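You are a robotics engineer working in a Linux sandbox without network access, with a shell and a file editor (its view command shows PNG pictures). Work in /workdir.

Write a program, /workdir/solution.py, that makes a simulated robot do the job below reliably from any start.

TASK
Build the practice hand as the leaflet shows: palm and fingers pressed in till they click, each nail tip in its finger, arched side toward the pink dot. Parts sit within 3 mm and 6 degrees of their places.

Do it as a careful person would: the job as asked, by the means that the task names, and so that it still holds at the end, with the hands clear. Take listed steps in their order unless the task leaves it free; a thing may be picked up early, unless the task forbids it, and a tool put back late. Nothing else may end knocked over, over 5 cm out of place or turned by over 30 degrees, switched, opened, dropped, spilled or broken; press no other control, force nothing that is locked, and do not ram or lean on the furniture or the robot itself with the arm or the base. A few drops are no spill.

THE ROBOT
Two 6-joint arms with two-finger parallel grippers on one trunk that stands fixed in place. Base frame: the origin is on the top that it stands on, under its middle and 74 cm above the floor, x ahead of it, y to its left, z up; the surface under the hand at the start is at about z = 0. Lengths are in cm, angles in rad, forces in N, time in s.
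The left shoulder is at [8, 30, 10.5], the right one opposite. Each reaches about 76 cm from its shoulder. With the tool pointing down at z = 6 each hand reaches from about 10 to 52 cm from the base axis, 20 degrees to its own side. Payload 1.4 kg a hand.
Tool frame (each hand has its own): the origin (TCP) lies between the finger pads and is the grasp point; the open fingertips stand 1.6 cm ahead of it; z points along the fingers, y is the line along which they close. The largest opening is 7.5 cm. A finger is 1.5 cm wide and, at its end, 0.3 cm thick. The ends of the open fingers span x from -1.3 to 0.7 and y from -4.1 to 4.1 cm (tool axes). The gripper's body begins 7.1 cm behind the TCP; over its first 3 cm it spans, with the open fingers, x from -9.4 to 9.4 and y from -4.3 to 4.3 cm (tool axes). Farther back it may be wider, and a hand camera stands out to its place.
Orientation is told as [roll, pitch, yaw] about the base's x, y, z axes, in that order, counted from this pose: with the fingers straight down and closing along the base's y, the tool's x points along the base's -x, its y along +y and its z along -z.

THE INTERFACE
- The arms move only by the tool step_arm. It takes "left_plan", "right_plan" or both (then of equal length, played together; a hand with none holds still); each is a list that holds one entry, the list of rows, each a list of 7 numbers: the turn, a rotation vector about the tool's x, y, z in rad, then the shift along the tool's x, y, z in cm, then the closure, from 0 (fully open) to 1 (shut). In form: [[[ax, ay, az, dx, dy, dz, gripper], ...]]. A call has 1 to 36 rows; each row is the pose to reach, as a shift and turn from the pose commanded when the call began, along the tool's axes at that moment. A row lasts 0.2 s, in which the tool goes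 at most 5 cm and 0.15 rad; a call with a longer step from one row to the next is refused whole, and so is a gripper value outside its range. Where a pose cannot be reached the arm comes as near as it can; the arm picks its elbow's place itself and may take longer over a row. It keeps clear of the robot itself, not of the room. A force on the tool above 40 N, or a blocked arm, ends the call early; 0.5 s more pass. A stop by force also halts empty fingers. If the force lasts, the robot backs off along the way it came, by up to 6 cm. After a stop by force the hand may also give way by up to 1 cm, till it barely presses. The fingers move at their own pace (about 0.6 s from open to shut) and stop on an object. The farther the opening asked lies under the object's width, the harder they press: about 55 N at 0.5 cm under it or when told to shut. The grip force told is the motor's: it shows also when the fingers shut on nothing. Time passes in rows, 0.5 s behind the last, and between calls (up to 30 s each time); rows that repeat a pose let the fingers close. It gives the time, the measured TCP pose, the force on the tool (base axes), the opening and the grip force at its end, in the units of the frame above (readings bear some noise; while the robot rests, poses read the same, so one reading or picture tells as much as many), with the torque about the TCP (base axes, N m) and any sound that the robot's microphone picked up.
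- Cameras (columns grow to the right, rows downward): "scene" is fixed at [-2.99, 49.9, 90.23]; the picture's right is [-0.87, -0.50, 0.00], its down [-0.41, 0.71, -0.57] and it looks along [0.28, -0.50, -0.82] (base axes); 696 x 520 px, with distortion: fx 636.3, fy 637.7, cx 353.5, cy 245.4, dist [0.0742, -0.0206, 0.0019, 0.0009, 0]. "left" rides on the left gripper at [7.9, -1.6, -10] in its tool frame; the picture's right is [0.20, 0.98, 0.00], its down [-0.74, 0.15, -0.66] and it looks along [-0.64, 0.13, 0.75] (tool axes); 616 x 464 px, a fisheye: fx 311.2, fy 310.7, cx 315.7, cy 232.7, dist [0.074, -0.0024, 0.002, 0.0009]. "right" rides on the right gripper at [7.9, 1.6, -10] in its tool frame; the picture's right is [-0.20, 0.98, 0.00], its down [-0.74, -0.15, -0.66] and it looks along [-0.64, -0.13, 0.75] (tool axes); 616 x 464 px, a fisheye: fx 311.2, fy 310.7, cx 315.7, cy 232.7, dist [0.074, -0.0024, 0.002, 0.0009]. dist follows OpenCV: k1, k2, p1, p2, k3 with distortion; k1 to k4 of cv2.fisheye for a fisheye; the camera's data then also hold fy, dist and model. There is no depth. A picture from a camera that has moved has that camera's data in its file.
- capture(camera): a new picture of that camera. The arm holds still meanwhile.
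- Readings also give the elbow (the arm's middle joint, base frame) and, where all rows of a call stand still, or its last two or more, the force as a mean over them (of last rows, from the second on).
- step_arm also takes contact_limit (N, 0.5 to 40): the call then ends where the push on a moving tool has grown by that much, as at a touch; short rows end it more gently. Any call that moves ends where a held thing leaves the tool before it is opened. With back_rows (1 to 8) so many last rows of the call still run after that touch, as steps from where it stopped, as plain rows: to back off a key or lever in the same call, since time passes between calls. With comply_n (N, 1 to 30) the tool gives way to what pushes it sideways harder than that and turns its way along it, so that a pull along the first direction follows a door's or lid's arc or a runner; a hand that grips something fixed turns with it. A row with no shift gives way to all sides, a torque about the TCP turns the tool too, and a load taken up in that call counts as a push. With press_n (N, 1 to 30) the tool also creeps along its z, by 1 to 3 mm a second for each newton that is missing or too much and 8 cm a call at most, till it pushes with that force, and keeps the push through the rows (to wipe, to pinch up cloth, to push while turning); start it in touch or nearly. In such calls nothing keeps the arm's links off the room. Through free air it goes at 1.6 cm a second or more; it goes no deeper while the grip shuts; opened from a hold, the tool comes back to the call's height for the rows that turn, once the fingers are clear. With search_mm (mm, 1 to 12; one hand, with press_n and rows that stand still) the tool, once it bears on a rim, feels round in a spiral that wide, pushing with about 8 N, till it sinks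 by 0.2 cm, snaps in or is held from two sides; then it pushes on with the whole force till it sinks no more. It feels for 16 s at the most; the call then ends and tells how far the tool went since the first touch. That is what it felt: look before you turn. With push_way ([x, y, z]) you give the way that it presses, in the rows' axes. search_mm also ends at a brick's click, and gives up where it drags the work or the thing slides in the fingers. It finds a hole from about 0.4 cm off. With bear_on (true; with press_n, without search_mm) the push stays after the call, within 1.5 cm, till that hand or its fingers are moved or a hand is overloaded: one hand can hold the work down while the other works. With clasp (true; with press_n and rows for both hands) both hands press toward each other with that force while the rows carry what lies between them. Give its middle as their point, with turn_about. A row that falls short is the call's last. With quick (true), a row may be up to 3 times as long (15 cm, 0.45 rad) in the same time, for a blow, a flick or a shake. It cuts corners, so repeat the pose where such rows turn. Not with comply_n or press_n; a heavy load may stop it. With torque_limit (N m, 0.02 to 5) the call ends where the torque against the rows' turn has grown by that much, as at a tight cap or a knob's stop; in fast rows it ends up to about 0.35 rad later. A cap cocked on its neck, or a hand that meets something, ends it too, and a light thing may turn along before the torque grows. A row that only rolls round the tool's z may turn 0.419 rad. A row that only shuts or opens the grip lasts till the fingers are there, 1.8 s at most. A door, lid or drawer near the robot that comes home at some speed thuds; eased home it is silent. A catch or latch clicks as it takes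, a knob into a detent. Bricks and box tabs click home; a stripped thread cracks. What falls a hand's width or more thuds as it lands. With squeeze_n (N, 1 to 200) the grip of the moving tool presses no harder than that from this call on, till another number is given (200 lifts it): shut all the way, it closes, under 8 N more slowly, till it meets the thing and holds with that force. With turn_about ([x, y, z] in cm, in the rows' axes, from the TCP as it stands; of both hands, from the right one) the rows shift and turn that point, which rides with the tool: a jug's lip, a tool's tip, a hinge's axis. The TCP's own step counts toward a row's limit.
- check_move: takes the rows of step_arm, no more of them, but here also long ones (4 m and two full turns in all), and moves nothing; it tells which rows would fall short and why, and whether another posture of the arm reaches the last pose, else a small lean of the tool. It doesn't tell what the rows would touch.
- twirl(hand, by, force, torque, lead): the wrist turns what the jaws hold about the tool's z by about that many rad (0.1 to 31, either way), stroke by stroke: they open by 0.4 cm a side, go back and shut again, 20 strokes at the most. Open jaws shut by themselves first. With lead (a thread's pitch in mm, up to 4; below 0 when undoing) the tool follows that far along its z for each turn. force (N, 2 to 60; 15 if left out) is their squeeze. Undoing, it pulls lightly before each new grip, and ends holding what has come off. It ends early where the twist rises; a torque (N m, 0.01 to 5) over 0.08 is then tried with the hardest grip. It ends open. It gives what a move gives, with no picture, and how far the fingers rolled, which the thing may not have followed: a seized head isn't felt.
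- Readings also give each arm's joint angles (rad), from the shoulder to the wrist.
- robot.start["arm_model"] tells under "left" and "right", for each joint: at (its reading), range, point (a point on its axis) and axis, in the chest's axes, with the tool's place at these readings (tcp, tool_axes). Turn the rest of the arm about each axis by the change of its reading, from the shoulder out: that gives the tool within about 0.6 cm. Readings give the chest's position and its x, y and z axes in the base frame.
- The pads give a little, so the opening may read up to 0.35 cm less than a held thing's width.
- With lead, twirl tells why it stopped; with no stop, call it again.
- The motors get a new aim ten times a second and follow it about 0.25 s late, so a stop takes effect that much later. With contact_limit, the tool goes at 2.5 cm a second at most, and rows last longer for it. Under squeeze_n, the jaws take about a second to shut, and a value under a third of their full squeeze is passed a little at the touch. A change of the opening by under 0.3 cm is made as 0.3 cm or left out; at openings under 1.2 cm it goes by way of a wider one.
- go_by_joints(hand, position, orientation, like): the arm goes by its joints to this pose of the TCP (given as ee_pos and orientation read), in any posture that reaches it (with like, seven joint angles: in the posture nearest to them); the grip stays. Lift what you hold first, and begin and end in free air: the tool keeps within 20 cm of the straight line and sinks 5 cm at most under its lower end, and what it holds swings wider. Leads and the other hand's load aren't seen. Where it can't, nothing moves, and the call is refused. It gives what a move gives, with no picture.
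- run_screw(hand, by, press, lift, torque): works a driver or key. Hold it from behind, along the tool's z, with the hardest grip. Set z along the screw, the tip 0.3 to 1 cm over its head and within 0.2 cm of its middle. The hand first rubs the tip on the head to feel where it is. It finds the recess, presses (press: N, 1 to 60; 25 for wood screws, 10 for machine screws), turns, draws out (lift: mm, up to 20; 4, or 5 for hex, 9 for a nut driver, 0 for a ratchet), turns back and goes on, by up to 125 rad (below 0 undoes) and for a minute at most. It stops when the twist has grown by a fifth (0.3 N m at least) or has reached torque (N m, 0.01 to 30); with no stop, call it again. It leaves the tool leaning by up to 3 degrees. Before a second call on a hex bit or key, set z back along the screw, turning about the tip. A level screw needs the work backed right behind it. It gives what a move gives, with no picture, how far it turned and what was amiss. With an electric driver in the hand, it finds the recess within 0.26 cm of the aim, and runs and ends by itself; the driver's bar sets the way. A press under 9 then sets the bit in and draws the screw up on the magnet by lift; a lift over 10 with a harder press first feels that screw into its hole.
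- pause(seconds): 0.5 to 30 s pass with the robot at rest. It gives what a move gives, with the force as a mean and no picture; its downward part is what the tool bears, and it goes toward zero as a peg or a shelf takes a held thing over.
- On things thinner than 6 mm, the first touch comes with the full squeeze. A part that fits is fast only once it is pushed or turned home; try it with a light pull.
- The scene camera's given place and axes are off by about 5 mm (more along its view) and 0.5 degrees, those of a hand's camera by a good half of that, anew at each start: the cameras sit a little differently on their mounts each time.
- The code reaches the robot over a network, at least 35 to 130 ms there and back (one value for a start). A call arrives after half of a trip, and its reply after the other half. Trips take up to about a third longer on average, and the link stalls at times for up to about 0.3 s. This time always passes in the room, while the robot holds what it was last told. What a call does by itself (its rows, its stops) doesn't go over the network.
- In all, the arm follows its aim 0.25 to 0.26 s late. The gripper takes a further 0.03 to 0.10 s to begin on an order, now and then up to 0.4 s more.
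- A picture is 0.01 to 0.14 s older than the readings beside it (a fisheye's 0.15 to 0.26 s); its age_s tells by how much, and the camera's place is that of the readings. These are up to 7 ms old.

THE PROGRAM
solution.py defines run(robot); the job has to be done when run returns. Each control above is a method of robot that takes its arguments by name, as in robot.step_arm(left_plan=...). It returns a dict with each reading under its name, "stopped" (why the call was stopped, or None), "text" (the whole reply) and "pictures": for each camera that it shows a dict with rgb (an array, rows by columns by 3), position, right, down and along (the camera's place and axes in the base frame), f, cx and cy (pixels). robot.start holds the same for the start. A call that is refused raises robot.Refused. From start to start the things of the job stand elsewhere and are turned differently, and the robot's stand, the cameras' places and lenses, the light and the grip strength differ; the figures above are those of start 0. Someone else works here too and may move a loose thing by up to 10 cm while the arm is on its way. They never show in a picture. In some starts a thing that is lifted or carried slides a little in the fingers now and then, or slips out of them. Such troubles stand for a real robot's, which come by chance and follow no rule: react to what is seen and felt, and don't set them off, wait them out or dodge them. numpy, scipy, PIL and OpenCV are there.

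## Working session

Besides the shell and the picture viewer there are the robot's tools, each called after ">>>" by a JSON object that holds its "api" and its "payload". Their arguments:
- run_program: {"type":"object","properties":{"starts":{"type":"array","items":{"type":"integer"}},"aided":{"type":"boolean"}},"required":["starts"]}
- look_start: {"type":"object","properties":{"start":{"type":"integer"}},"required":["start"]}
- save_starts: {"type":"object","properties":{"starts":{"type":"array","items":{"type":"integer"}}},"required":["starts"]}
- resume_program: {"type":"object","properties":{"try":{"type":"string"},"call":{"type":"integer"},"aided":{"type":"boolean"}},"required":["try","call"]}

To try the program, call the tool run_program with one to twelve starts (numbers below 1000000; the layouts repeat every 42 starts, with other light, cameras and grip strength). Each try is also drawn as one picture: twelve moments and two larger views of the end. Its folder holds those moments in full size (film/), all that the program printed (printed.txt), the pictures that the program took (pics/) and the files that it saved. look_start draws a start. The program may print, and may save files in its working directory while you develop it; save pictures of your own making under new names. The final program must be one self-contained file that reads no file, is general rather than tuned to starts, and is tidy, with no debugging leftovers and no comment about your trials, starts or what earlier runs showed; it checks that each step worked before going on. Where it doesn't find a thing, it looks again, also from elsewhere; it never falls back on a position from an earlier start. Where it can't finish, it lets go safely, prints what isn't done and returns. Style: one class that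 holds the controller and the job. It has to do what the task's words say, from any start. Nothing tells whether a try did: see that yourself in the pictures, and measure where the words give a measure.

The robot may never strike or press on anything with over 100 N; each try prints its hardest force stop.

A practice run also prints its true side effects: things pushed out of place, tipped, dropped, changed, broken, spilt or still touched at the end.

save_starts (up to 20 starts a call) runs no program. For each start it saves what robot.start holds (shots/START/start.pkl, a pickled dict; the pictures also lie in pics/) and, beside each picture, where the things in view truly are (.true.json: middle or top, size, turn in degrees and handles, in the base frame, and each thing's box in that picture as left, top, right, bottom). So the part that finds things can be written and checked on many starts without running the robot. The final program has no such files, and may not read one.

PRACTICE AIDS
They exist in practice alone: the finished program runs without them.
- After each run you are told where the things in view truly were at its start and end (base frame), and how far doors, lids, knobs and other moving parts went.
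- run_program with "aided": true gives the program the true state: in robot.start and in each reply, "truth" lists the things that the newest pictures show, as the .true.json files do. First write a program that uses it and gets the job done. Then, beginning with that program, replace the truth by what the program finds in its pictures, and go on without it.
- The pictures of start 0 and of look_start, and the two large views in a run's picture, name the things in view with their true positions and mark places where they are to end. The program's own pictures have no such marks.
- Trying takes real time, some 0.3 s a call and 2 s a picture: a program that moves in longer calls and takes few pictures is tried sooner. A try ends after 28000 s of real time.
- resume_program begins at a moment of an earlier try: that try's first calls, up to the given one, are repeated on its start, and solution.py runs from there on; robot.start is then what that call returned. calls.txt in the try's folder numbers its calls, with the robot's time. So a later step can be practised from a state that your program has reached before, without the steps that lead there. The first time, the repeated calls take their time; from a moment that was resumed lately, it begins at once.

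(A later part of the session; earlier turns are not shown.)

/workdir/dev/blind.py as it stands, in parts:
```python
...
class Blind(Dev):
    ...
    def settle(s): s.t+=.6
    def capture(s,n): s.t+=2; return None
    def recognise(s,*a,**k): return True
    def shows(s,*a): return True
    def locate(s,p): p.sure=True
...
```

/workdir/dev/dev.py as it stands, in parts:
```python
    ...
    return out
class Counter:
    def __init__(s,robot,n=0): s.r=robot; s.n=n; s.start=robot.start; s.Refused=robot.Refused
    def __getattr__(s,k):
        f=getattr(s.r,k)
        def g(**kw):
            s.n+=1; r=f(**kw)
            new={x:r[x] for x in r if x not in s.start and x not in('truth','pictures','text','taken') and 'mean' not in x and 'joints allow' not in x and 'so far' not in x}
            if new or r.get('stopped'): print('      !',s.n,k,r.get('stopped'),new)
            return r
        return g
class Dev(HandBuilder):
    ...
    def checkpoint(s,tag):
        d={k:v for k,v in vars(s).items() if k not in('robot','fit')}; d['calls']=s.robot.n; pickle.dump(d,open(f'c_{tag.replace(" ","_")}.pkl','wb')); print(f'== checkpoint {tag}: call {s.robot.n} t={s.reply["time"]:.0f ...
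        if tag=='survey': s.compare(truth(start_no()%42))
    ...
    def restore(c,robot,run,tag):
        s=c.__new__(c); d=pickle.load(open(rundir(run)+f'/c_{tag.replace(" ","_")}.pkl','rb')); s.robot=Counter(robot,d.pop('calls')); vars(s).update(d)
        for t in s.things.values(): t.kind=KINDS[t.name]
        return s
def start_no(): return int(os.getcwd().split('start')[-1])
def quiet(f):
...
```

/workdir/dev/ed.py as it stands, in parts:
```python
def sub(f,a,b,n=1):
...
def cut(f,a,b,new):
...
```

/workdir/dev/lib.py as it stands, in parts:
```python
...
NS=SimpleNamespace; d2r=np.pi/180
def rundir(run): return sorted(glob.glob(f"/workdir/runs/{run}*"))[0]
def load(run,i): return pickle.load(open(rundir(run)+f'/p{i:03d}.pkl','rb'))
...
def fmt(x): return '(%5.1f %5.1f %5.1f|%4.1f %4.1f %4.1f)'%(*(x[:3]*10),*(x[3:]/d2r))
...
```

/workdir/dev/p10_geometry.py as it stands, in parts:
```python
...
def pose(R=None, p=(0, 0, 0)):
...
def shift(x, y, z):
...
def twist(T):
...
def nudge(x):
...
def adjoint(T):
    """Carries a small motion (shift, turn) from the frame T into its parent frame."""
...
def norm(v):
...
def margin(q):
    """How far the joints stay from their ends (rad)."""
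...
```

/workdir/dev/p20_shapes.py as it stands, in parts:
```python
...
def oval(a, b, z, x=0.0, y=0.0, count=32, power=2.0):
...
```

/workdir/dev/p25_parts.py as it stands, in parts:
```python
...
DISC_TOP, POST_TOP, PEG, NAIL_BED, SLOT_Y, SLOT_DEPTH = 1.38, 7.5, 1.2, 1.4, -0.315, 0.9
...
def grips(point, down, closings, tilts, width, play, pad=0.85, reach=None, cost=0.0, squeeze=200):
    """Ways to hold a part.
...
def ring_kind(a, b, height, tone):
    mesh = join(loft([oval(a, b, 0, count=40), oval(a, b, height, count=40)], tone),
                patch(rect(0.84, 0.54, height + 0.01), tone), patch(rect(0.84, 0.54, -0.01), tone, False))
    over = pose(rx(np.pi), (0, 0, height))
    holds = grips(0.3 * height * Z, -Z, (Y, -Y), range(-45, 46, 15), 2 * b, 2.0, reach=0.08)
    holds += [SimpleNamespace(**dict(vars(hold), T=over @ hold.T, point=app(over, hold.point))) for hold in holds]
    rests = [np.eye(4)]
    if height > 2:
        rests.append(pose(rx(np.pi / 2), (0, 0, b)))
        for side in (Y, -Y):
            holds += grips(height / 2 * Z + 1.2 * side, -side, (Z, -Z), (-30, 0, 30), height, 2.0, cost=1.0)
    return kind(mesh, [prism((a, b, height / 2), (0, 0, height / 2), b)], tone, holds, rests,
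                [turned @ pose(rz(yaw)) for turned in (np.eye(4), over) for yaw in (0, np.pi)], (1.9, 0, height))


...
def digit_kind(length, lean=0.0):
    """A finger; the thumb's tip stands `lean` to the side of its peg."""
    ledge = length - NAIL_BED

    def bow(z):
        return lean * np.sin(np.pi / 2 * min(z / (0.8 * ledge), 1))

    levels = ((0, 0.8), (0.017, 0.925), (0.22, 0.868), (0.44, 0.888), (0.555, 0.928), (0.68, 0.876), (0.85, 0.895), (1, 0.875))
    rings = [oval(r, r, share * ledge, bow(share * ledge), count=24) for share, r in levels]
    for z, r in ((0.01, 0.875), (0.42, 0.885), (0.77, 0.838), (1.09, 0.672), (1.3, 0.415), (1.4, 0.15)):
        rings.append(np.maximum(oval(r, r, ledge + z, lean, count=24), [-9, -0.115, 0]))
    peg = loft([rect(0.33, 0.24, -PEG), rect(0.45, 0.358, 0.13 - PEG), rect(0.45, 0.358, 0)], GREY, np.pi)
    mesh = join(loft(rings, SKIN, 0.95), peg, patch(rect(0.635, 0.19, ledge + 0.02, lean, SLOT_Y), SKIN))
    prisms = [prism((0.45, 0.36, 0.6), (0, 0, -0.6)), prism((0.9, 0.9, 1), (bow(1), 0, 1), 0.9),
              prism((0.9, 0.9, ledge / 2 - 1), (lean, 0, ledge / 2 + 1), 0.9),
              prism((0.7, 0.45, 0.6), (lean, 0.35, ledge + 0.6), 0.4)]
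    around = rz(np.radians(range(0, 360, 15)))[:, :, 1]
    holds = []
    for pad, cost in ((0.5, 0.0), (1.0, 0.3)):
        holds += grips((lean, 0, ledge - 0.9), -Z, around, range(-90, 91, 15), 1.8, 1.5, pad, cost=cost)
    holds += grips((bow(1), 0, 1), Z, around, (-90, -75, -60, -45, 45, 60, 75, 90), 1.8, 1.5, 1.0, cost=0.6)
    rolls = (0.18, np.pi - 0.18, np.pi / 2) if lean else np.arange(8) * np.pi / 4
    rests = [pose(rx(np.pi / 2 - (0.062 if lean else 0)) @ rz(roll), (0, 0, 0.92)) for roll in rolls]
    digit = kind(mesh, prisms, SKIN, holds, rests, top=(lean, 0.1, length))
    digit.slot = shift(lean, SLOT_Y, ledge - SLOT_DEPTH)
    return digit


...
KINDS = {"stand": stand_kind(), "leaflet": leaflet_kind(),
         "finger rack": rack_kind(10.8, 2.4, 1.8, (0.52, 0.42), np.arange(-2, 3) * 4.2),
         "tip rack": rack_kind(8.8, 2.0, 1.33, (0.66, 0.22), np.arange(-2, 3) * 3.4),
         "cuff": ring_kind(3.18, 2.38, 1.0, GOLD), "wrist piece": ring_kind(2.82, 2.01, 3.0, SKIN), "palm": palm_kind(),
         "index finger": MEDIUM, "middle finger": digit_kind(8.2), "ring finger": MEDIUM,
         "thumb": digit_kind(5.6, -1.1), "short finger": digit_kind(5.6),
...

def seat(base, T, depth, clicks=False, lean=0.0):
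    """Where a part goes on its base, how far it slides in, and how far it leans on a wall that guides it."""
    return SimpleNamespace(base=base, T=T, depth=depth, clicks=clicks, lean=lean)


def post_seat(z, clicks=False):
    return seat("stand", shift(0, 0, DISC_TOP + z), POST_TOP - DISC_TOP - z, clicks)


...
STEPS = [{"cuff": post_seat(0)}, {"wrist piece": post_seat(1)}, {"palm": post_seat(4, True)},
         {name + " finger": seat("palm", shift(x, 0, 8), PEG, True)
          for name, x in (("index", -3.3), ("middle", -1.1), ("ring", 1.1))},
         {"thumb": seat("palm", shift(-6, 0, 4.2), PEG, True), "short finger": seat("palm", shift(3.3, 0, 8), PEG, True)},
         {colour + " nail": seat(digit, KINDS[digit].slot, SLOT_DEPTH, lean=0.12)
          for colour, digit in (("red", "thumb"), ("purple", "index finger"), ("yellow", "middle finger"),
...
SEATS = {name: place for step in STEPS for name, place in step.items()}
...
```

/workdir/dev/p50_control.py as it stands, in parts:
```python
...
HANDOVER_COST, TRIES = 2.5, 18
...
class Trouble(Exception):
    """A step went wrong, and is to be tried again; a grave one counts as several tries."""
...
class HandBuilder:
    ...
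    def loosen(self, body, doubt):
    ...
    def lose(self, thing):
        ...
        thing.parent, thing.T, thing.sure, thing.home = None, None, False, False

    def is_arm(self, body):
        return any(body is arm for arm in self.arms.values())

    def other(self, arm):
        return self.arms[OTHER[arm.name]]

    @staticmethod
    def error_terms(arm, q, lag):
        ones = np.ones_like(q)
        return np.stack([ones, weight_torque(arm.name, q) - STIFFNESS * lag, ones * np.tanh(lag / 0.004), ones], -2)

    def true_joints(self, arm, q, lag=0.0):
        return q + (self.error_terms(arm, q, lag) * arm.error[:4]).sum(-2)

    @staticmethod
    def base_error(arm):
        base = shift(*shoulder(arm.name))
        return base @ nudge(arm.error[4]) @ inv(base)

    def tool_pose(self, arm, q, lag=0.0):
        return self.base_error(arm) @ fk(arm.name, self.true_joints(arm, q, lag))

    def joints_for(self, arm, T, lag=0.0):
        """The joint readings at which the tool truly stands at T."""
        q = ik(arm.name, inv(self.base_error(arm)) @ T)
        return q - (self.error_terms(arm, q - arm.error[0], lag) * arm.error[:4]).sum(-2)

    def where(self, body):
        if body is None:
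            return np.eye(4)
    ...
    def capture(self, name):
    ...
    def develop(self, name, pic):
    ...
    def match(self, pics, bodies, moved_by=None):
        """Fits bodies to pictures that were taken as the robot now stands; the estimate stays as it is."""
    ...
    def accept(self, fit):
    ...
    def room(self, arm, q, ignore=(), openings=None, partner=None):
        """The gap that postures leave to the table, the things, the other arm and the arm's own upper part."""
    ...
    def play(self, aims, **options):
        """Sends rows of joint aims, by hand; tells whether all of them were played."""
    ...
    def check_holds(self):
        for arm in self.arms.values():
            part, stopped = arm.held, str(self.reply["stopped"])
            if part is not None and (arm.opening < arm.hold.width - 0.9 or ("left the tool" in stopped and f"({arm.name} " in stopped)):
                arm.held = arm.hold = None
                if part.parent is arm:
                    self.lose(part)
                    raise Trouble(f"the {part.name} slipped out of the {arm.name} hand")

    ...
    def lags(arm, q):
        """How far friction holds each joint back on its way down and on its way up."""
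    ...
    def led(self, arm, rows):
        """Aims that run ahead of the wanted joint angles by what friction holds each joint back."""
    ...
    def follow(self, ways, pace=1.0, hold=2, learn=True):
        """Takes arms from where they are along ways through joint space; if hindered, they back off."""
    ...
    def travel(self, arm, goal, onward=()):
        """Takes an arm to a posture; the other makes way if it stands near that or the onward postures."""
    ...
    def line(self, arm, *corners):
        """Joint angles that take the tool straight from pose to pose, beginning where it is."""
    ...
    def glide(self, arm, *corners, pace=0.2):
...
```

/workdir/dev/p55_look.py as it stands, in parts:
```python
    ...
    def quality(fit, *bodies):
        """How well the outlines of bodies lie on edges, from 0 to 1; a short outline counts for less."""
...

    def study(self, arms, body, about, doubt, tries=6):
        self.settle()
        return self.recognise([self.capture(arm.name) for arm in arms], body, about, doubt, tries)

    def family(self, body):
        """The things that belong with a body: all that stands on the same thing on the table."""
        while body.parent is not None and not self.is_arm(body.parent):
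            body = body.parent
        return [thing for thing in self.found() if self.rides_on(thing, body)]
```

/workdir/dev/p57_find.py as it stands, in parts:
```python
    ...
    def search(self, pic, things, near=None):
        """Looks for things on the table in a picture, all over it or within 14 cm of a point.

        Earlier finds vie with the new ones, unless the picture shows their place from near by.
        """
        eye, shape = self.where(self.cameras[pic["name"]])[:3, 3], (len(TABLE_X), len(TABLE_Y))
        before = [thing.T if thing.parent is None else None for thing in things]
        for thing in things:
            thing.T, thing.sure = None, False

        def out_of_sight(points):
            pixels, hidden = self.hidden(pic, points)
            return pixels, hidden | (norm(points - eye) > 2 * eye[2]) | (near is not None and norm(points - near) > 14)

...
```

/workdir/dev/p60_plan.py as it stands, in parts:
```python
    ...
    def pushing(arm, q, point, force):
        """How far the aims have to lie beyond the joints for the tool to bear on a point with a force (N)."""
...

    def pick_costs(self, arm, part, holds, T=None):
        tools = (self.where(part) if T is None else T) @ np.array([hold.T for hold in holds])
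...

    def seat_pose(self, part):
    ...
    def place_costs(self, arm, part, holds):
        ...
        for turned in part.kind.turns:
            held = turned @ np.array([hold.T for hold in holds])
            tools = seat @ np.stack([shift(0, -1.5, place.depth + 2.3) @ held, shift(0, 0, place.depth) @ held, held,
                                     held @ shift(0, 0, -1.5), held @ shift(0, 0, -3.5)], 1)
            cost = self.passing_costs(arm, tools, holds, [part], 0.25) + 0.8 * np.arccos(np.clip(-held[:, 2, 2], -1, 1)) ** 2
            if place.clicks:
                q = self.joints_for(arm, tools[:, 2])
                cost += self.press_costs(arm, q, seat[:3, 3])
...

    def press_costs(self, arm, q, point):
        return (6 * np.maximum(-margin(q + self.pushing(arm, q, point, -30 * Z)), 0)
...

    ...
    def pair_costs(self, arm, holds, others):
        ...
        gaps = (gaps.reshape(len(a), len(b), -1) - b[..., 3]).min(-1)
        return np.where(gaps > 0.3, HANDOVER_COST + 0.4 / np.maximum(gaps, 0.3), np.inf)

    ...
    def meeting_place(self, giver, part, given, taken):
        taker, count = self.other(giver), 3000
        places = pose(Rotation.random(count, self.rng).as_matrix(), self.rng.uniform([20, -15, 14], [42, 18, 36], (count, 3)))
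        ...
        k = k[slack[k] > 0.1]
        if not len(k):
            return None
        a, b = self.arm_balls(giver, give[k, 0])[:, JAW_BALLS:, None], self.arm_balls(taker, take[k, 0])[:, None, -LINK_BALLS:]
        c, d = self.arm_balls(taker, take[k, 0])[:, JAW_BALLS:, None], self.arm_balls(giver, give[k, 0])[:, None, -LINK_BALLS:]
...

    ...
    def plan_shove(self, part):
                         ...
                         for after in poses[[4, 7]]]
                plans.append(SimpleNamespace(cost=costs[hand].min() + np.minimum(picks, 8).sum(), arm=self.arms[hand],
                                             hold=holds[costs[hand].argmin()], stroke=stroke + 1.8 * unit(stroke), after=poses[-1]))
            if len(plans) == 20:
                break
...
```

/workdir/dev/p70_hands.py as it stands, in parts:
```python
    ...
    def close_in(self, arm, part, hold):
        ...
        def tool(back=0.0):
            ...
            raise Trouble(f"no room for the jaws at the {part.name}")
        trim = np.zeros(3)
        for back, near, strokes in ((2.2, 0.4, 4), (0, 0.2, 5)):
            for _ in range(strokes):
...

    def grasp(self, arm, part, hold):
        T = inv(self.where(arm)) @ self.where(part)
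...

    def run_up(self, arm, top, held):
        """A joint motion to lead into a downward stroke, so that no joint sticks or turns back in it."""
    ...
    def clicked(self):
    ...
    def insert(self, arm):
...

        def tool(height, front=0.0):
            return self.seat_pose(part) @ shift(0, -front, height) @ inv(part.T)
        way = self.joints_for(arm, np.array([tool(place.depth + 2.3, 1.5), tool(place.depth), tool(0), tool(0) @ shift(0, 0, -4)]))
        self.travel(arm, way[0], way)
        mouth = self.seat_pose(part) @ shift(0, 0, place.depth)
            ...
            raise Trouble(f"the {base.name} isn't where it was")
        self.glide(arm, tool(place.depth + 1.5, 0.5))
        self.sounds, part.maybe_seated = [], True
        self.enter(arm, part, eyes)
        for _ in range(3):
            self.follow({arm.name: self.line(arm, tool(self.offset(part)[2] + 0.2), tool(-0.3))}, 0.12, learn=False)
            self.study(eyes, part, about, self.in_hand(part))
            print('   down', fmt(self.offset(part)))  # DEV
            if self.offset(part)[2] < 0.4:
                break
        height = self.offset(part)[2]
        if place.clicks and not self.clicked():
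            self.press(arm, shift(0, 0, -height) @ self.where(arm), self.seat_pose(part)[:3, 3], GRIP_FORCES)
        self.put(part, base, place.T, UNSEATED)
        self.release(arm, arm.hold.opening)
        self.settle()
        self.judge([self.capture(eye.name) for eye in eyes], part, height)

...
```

```bash
cd /workdir/dev; cat > e.py <<'E'
from ed import *
# parts
sub('p25_parts.py','''    holds += grips((bow(1), 0, 1), Z, around, (-90, -75, -60, -45, 45, 60, 75, 90), 1.8, 1.5, 1.0, cost=0.6)
''','''    bent = ry(np.arctan(bow(1.5) - bow(0.5)))
    holds += grips((bow(1), 0, 1), bent @ Z, around @ bent.T, (-90, -75, -60, -45, 45, 60, 75, 90), 1.8, 1.5, 1.0, cost=0.8)
    for closing, width in ((X, 0.9), (Y, 0.72)):
        holds += grips((0, 0, -0.75), Z, (closing, -closing), range(-90, 46, 15), width, 1.8, 1.05, reach=0.45)
''')
sub('p25_parts.py','''2 * b, 2.0, reach=0.08)
''','''2 * b, 2.0, reach=0.08)
    holds += grips(0.3 * height * Z, -Z, (X, -X), range(-45, 46, 15), 2 * a, 2.0, reach=0.08, cost=0.8)
''')
cut('p25_parts.py','def seat(base','def post_seat','''def seat(base, T, depth, clicks=False, aside=-Y, lean=0.0):
    """Where a part goes on its base, how far it slides in, from which side it is brought there, and how
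    far it leans on a wall that guides it."""
    return SimpleNamespace(base=base, T=T, depth=depth, clicks=clicks, aside=aside, lean=lean)


''')
sub('p25_parts.py','seat("palm", shift(x, 0, 8), PEG, True)','seat("palm", shift(x, 0, 8), PEG, True, X)')
sub('p25_parts.py','''PEG, True), "short finger": seat("palm", shift(3.3, 0, 8), PEG, True)},''','''PEG, True),
          "short finger": seat("palm", shift(3.3, 0, 8), PEG, True, X)},''')
# control
sub('p50_control.py','arm.opening < arm.hold.width - 0.9 or','arm.opening < max(arm.hold.width - 0.9, arm.hold.width / 2 - 0.15) or')
# look
cut('p55_look.py','    def recognise','    def shows','''    def recognise(self, pics, body, about, doubt, wider=()):
        """Takes in what pictures show of a body and those about it.

        It may have moved as far as `doubt` says; the `wider` doubts are tried if that doesn't fit well.
        """
        self.snapshot(pics, body, about, doubt)  # DEV
        spread, T, best = self.spread, body.T, None
        for attempt, doubt in enumerate([0.03 * doubt] + 5 * [doubt] + list(wider)):
            self.spread = spread.copy()
            self.loosen(body, doubt)
            if attempt > 1:
                guess = self.rng.multivariate_normal(np.zeros(6), doubt)
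                body.T = best.T @ nudge(best.fit.change[body.slot] + 0.3 * guess) if attempt % 3 == 2 else T @ nudge(guess)
            fit = self.match(pics, [body, *about])
            merit = self.quality(fit, body) - 0.03 * (attempt > 0)
            if best is None or merit > best.merit:
                best = SimpleNamespace(merit=merit, fit=fit, spread=self.spread, T=body.T)
            if best.merit > 0.62 and (attempt > 0 or fit.strain < 30):
                break
        self.spread, body.T = best.spread, best.T
        self.seen(pics, best.fit, body, attempt)  # DEV
        if best.merit < 0.42:
            self.spread, body.T = spread, T
            return False
        self.accept(best.fit)
        self.fit = best.fit
        return True

''')
cut('p55_look.py','    def study','    def family','''    def study(self, arms, body, about, doubt, wider=()):
        self.settle()
        return self.recognise([self.capture(arm.name) for arm in arms], body, about, doubt, wider)

''')
sub('p57_find.py','''        eye, shape = self.where''','''        self.snapshot([pic], things, near, None)  # DEV
        eye, shape = self.where''')
# plan
sub('p60_plan.py','''            tools = seat @ np.stack([shift(0, -1.5, place.depth + 2.3) @ held, shift(0, 0, place.depth) @ held, held,
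                                     held @ shift(0, 0, -1.5), held @ shift(0, 0, -3.5)], 1)
''','''            way = [1.5 * place.aside + 2.3 * Z, 0.6 * place.aside + 1.2 * Z, -0.3 * Y, (0.3 - 2.5 * place.lean) * Y]
            tools = seat @ np.stack([held, held @ shift(0, 0, -1.5), held @ shift(0, 0, -3.5)]
                                    + [shift(*point + place.depth * Z) @ held for point in way], 1)
''')
sub('p60_plan.py','q = self.joints_for(arm, tools[:, 2])','q = self.joints_for(arm, tools[:, 0])')
sub('p60_plan.py','np.where(gaps > 0.3, HANDOVER_COST + 0.4 / np.maximum(gaps, 0.3), np.inf)','np.where(gaps > 0.45, HANDOVER_COST + 0.5 / np.maximum(gaps - 0.25, 0.2), np.inf)')
cut('p60_plan.py','        taker, count = self.other(giver), 3000','        if not len(k):\n            return None\n        a, b','''        taker, back = self.other(giver), np.array([np.eye(4), shift(0, 0, -5)])

        def reach(places):
            give, take = (self.joints_for(arm, places[:, None] @ hold.T @ back) for arm, hold in ((giver, given), (taker, taken)))
            return give, take, np.minimum(margin(give), margin(take)).min(1)

        low, high = np.array([[20, -15, 14], [42, 18, 36]])
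        places = pose(Rotation.random(3000, self.rng).as_matrix(), self.rng.uniform(low, high, (3000, 3)))
        places = places[np.argsort(-reach(places)[2])[:50]]
        near = places[:, None] @ nudge(self.rng.normal(0, [3, 3, 3, 0.2, 0.2, 0.2], (1500, 6))).reshape(50, 30, 4, 4)
        near[..., :3, 3] = np.clip(near[..., :3, 3], low, high)
        places = np.vstack([places, near[np.arange(50), reach(near.reshape(-1, 4, 4))[2].reshape(50, 30).argmax(1)]])
        give, take, slack = reach(places)
        k = np.flatnonzero(slack > 0.12)
''')
sub('p60_plan.py','''                plans.append(SimpleNamespace(cost=costs[hand].min() + np.minimum(picks, 8).sum(), arm=self.arms[hand],
                                             hold=''','''                cost = costs[hand].min() + np.minimum(picks, 8).sum() + 0.3 * norm(poses[-1, :3, 3] - OPEN_TABLE)
                plans.append(SimpleNamespace(cost=cost, arm=self.arms[hand],
                                             hold=''')
# hands
cut('p70_hands.py','        trim = np.zeros(3)\n','    def grasp','''        flip, trim = pose(rx(np.pi)), np.zeros(3)
        run = self.run_up(arm, tool(2.2) @ flip, flip, oval(1, 1, 0, count=600))
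        for start, back, near, strokes in ((3.2, 2.2, 0.4, 3), (2.2, 0, 0.2, 4)):
            for _ in range(strokes):
                self.peck(arm, np.array([tool(start), tool(back)]) @ shift(*trim), run)
                self.settle()
                miss = app(inv(tool(back)), self.where(arm)[:3, 3])
                print('   close_in miss', back, miss * 10)  # DEV
                trim -= 0.75 * miss * (1 if back or miss[2] > -0.5 else np.array([1, 1, 0]))
                if norm(miss) < near and abs(miss @ tool()[2, :3]) < 0.7 * near or norm(miss) > 3:
                    break
            if norm(miss) > 1.75 * near:
                self.glide(arm, tool(4))
                raise Trouble(f"the jaws don't get to the {part.name}")

''')
cut('p70_hands.py','    @staticmethod\n    def in_hand','    def pick','''    @staticmethod
    def in_hand(part, slide=1, pivot=1, twisted=1):
        """How far a held part may have slid, pivoted and twisted between the pads."""
        into = adjoint(inv(part.T) @ shift(0.05, 0, 0.85))
        return into @ np.diag(np.square([0.15 * slide, 0.08, 0.15 * slide, 0.045 * twisted, 0.09 * pivot, 0.045 * twisted])) @ into.T

    def check_held(self, eyes, part, about=()):
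        """Sees how a part sits in the jaws; it may have slid, or be gone."""
        arm, wider = part.parent, [self.in_hand(part, 2, 4, 1), self.in_hand(part, 3, 2, 4)] * 14
        if not self.study(eyes, part, about, self.in_hand(part), wider):
            if arm.opening < 0.6:
                arm.held = arm.hold = None
                self.lose(part)
            raise Trouble(f"the {part.name} doesn't show in the jaws")

''')
cut('p70_hands.py','    def run_up','    def press','''    def run_up(self, arm, top, held, aside):
        """A joint motion to lead into a stroke down the z of `top`, so that no joint sticks or turns back in it."""
        ends = self.joints_for(arm, top @ np.array([np.eye(4), shift(0, 0, -1)]) @ held)
        offsets = self.rng.uniform(-1, 1, (600, 6)) * [0.25, 0.25, 0.5, 0.04, 0.04, 0.06]
        offsets[:, :3] += 0.55 * aside + 1.3 * Z
        runs, slope = ends[0] - self.joints_for(arm, top @ nudge(offsets) @ held), ends[1] - ends[0]
        along = np.where(abs(slope) > 0.003, runs * np.sign(slope), abs(runs))
        merit = np.minimum(along / [0.012, 0.02, 0.02, 0.02, 0.02, 0.02], 1).sum(1)
        merit += 100 * np.minimum(margin(ends[0] - runs) - 0.02, 0) + 8 * np.minimum(self.room(arm, ends[0] - runs) - 0.4, 0)
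        return runs[merit.argmax()]

    def peck(self, arm, tools, run):
        """One smooth stroke through two tool poses, after drawing back by the run-up."""
        lag = np.where(run < 0, *self.lags(arm, arm.q))
        top, bottom = self.joints_for(arm, tools, lag)
        back = np.linspace(arm.q, top, 3)[1:].tolist() + np.linspace(top, top - run, 4)[1:].tolist()
        stroke = np.linspace(top, bottom, max(5, int(3.5 * norm(tools[1, :3, 3] - tools[0, :3, 3]))))[1:]
        rows = np.vstack([back, top - run, np.linspace(top - run, top, 7)[1:], stroke, bottom])
        return self.play({arm.name: np.vstack([self.led(arm, rows[:6]), rows[6:] + lag])})

    def offset(self, part):
        return twist(inv(self.seat_pose(part)) @ self.where(part))

    def is_in(self, part):
        offset = self.offset(part)
        return offset[2] < SEATS[part.name].depth - 0.3 and norm(offset[:2]) < 0.22

    def wriggle(self, arm, part):
        """Bears lightly on a part that has caught the rim of its seat, and turns it to and fro till it slips in."""
        start = self.where(part)
        give = self.pushing(arm, arm.q, start[:3, 3], -3 * Z)
        for before, after in zip((0, 1, -1, 2, -2, 3), (1, -1, 2, -2, 3, -3)):
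            tools = start @ pose(rz(0.05 * np.linspace(before, after, 5)[1:])) @ inv(part.T)
            self.play({arm.name: np.clip(self.led(arm, self.joints_for(arm, tools)) + give, LOW, HIGH)})
            print('   wriggle', after, fmt(self.offset(part) - SEATS[part.name].depth * np.eye(6)[2]))  # DEV
            if self.is_in(part) or norm(self.offset(part)[:2]) > 0.3:
                break

    def enter(self, arm, part, eyes):
        """Pecks at a seat till the part is in its mouth, correcting by sight after each stroke."""
        place, trim, aloft = SEATS[part.name], np.zeros(6), True
        about = self.family(self.things[place.base])
        mouth = shift(0, 0, place.depth)
        run = self.run_up(arm, self.seat_pose(part) @ mouth, inv(part.T), place.aside)
        for attempt in range(10):
            heights, front = ((0.8, 0.4), 2 * place.lean) if aloft else ((0.25, -0.65), 0)
            frames = self.seat_pose(part) @ mouth @ pose(None, np.outer(heights, Z) - front * Y)
            self.peck(arm, frames @ nudge(trim) @ shift(0, 0 if aloft else place.lean, 0) @ inv(part.T), run)
            self.settle()
            miss = twist(inv(frames[1]) @ self.where(part))
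            self.recognise([self.capture(eye.name) for eye in eyes], part, about, self.in_hand(part))
            offset = self.offset(part) - twist(mouth)
            print('   peck', attempt, 'miss', fmt(miss), 'off', fmt(offset))  # DEV
            if not aloft and not self.is_in(part) and offset[2] < -0.06 and norm(offset[:2]) < 0.15:
                self.wriggle(arm, part)
            if self.is_in(part):
                return
            if offset[2] > (1.6 if aloft else 0.6) or norm(trim[:3]) > 2.5 or (aloft and attempt == 3):
                break
            trim -= 0.7 * miss * (1 if aloft else np.array([1, 1, 0, 0, 0, 0.5]))
            aloft &= norm(miss[:3]) > 0.5
        self.glide(arm, shift(0, 0, 2.5) @ self.where(arm))
        raise Trouble(f"the {part.name} doesn't go into its place")

''')
cut('p70_hands.py','        def tool(height, front=0.0):','        self.travel(arm, way[0], way)','''        def tool(height, aside=0.0, yaw=0.0):
            return self.seat_pose(part) @ pose(rz(yaw), height * Z + aside * place.aside) @ inv(part.T)

        way = self.joints_for(arm, np.array([tool(place.depth + 2.3, 1.5), tool(place.depth), tool(0), tool(0) @ shift(0, 0, -4)]))
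''')
cut('p70_hands.py','        self.glide(arm, tool(place.depth + 1.5, 0.5))','        if place.clicks and not self.clicked():','''        self.glide(arm, tool(place.depth + 1.5, 0.5))
        self.sounds, part.maybe_seated = [], True
        self.enter(arm, part, eyes)
        for attempt in range(3):
            height, yaw = self.offset(part)[[2, 5]]
            ease = 0.2 * (attempt > 0 and height < place.depth - 0.8)
            self.follow({arm.name: self.line(arm, tool(height + ease, 0, yaw), tool(-0.3, 0, yaw))}, 0.12, learn=False)
            self.study(eyes, part, about, self.in_hand(part))
            print('   down', fmt(self.offset(part)))  # DEV
            if self.offset(part)[2] < 0.4:
                break
        height = self.offset(part)[2]
        if height > place.depth - 0.3 or norm(self.offset(part)[:2]) > 0.3:
            self.glide(arm, shift(0, 0, place.depth + 2 - height) @ self.where(arm))
            raise Trouble(f"the {part.name} doesn't slide into its place")
''')
sub('dev.py','''    shots=0
''','''    shots=0
    def snapshot(s,pics,*args):
        if pics[0] is None or not s.snapping: return
        d={k:v for k,v in vars(s).items() if k not in('robot','fit','lenses','reply')}
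        P=[dict({k:v for k,v in p.items() if k not in('soft','items','balls','rgb')},png=cv2.imencode('.png',p['rgb'])[1]) for p in pics]
        with open(f's{s.shots+1:03d}.pkl','wb') as f: Pick(f).dump((d,P,args))
    snapping=True
''')
sub('dev.py','class Counter:','''KID={id(k):n for n,k in KINDS.items()}
class Pick(pickle.Pickler):
    def persistent_id(s,o): return KID.get(id(o))
class Unpick(pickle.Unpickler):
    def persistent_load(s,n): return KINDS[n]
def snap(run,n,cls=None):
    d,P,args=Unpick(open(rundir(run)+f'/s{int(n):03d}.pkl','rb')).load(); cls=cls or Quiet; s=cls.__new__(cls); vars(s).update(d); s.snapping=False
    pics=[s.develop(p['name'],dict(p,rgb=cv2.imdecode(p['png'],1))) for p in P]; s.lenses={h:pics[0] for h in SIDE}; return s,pics,args
class Counter:''')
sub('dev.py','def start_no()','''class Quiet(Dev):
    def seen(s,pics,fit,body,attempt): s.last=(s.quality(fit,body),attempt,fit)
    def searched(s,pic,things,finds): s.finds=finds
def start_no()''')
sub('lib.py','''def rundir(run): return sorted(glob.glob(f"/workdir/runs/{run}*"))[0]''','''def rundir(run): return sorted(glob.glob(f"/workdir/runs/{run}*"),key=len)[0]''')
sub('dev.py','''d['calls']=s.robot.n; pickle.dump(d,open(f'c_{tag.replace(" ","_")}.pkl','wb'));''','''d['calls']=s.robot.n; f=open(f'c_{tag.replace(" ","_")}.pkl','wb'); Pick(f).dump(d); f.close();''')
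sub('dev.py','''d=pickle.load(open(rundir(run)+f'/c_{tag.replace(" ","_")}.pkl','rb'));''','''d=Unpick(open(rundir(run)+f'/c_{tag.replace(" ","_")}.pkl','rb')).load();''')
E
python e.py; (python blind.py 36 28 14 5 13 >/tmp/b0.txt 2>&1 &); timeout 575 python blind.py 1 4 7 27 0 >/tmp/b1.txt 2>&1; sleep 20; cat /tmp/b0.txt /tmp/b1.txt | sed 's/,noeye//g' | cut -c1-260
```

```text
36 cu:l0.9 wr:r0.6 pa:H,r0.4 in:r0.5 mi:r0.9 ri:r1.3 th:S,H,l0.6 sh:H,H,l2.9 re:l1.1 pu:l1.4 ye:r1.1 te:r1.1 bl:l1.8 1214/50
28 cu:r1.0 wr:l0.6 pa:S,S,H,l0.4 in:r0.4 mi:H,H,r1.2 ri:H,H,r1.2 th:H,H,r0.9 sh:H,H,r1.0 re:l1.0 pu:l1.2 ye:r1.3 te:r1.5 bl:r1.3 1421/32
14 cu:l0.9 wr:l0.5 pa:S,H,l0.4 in:l0.5 mi:r1.2 ri:r1.0 th:H,H,l0.6 sh:H,l1.6 re:l1.7 pu:H,H,r1.1 ye:r1.1 te:r1.1 bl:r1.0 1269/36
5 cu:r1.0 wr:r0.6 pa:S,l2.2 in:r0.4 mi:r1.4 ri:H,H,l2.0 th:H,l0.5 sh:H,H,r1.7 re:l1.3 pu:rE1.2 ye:l1.1 te:rE1.6 bl:rE2.6 1200/26
1 cu:r1.0 wr:l0.5 pa:S,H,l0.5 in:l0.7 mi:r1.5 ri:r1.4 th:H,r2.3 sh:H,H,r1.3 re:l1.2 pu:l1.5 ye:r1.2 te:r1.2 bl:r1.1 1179/28
4 cu:l0.9 wr:l0.5 pa:H,r0.9 in:l0.4 mi:r1.5 ri:r1.4 th:H,l0.5 sh:H,H,r1.3 re:l1.2 pu:H,H,r1.2 ye:r1.2 te:r1.2 bl:r1.1 1237/23
7 cu:? wr:l0.6 pa:H,r1.5 in:l0.4 mi:r2.5 ri:r2.2 th:H,l0.5 sh:H,r1.6 re:lE0.8 pu:r2.0 ye:lE1.1 te:r1.5,LIMIT-0.01 bl:r1.3 1049/25
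27 cu:l0.9 wr:l0.9 pa:H,l0.4 in:l0.4 mi:r1.6 ri:r1.6 th:H,l0.6 sh:H,r1.1 re:l1.6 pu:r1.2 ye:r1.2 te:r1.1 bl:r1.1 1135/33
0 cu:l0.9 wr:l0.5 pa:H,r1.2 in:l0.4 mi:r1.8 ri:r1.7 th:H,l0.6 sh:H,r1.5 re:l1.9 pu:lE1.3 ye:r1.3 te:r1.2 bl:r1.2 1113/21
```

```bash
cd /workdir; ls dev; wc -l dev/p*.py; ls runs | tail -20
```

```text
__pycache__
a1.py
a2.py
bl.sh
blind.py
build.py
c1.py
c2.py
c3.py
cams.pkl
col.py
ctl.py
dev.py
e.py
e1.py
e2.py
e3.py
ed.py
expl.py
f1.py
f2.py
g1.py
g2.py
k0.py
kin.py
kin_old.py
leaf.py
lg.py
lib.py
lp.sh
m_fing.py
m_palm.py
m_palm2.py
m_rest.py
mock.py
models.py
n1.py
n2.py
p10_geometry.py
p20_shapes.py
p22_space.py
p25_parts.py
p30_vision.py
p35_search.py
p50_control.py
p55_look.py
p57_find.py
p60_plan.py
p70_hands.py
p80_job.py
palm.pkl
pk.py
qs.py
r1.py
roll.py
s1.py
seg.sh
sf.py
sheet.py
short.pkl
sl.py
stands.json
t1.py
t2.py
t3.py
t_find.py
t_plan.py
thumb.pkl
truth.py
vis.py
vs.py
vt.py
vz.py
w1.py
whole.py
why.py
x_collide.py
   235 dev/p10_geometry.py
    86 dev/p20_shapes.py
   148 dev/p22_space.py
   182 dev/p25_parts.py
   195 dev/p30_vision.py
    70 dev/p35_search.py
   404 dev/p50_control.py
   114 dev/p55_look.py
   189 dev/p57_find.py
   214 dev/p60_plan.py
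   285 dev/p70_hands.py
    70 dev/p80_job.py
    13 dev/pk.py
  2205 total
029_start1
029_start13
029_start16
029_start4
029_start5
029_start7
030_start27
030_start28
030_start3
031_start27
031_start28
031_start3
032_start0
032_start1
032_start13
032_start19
032_start27
032_start4
032_start5
032_start7
```

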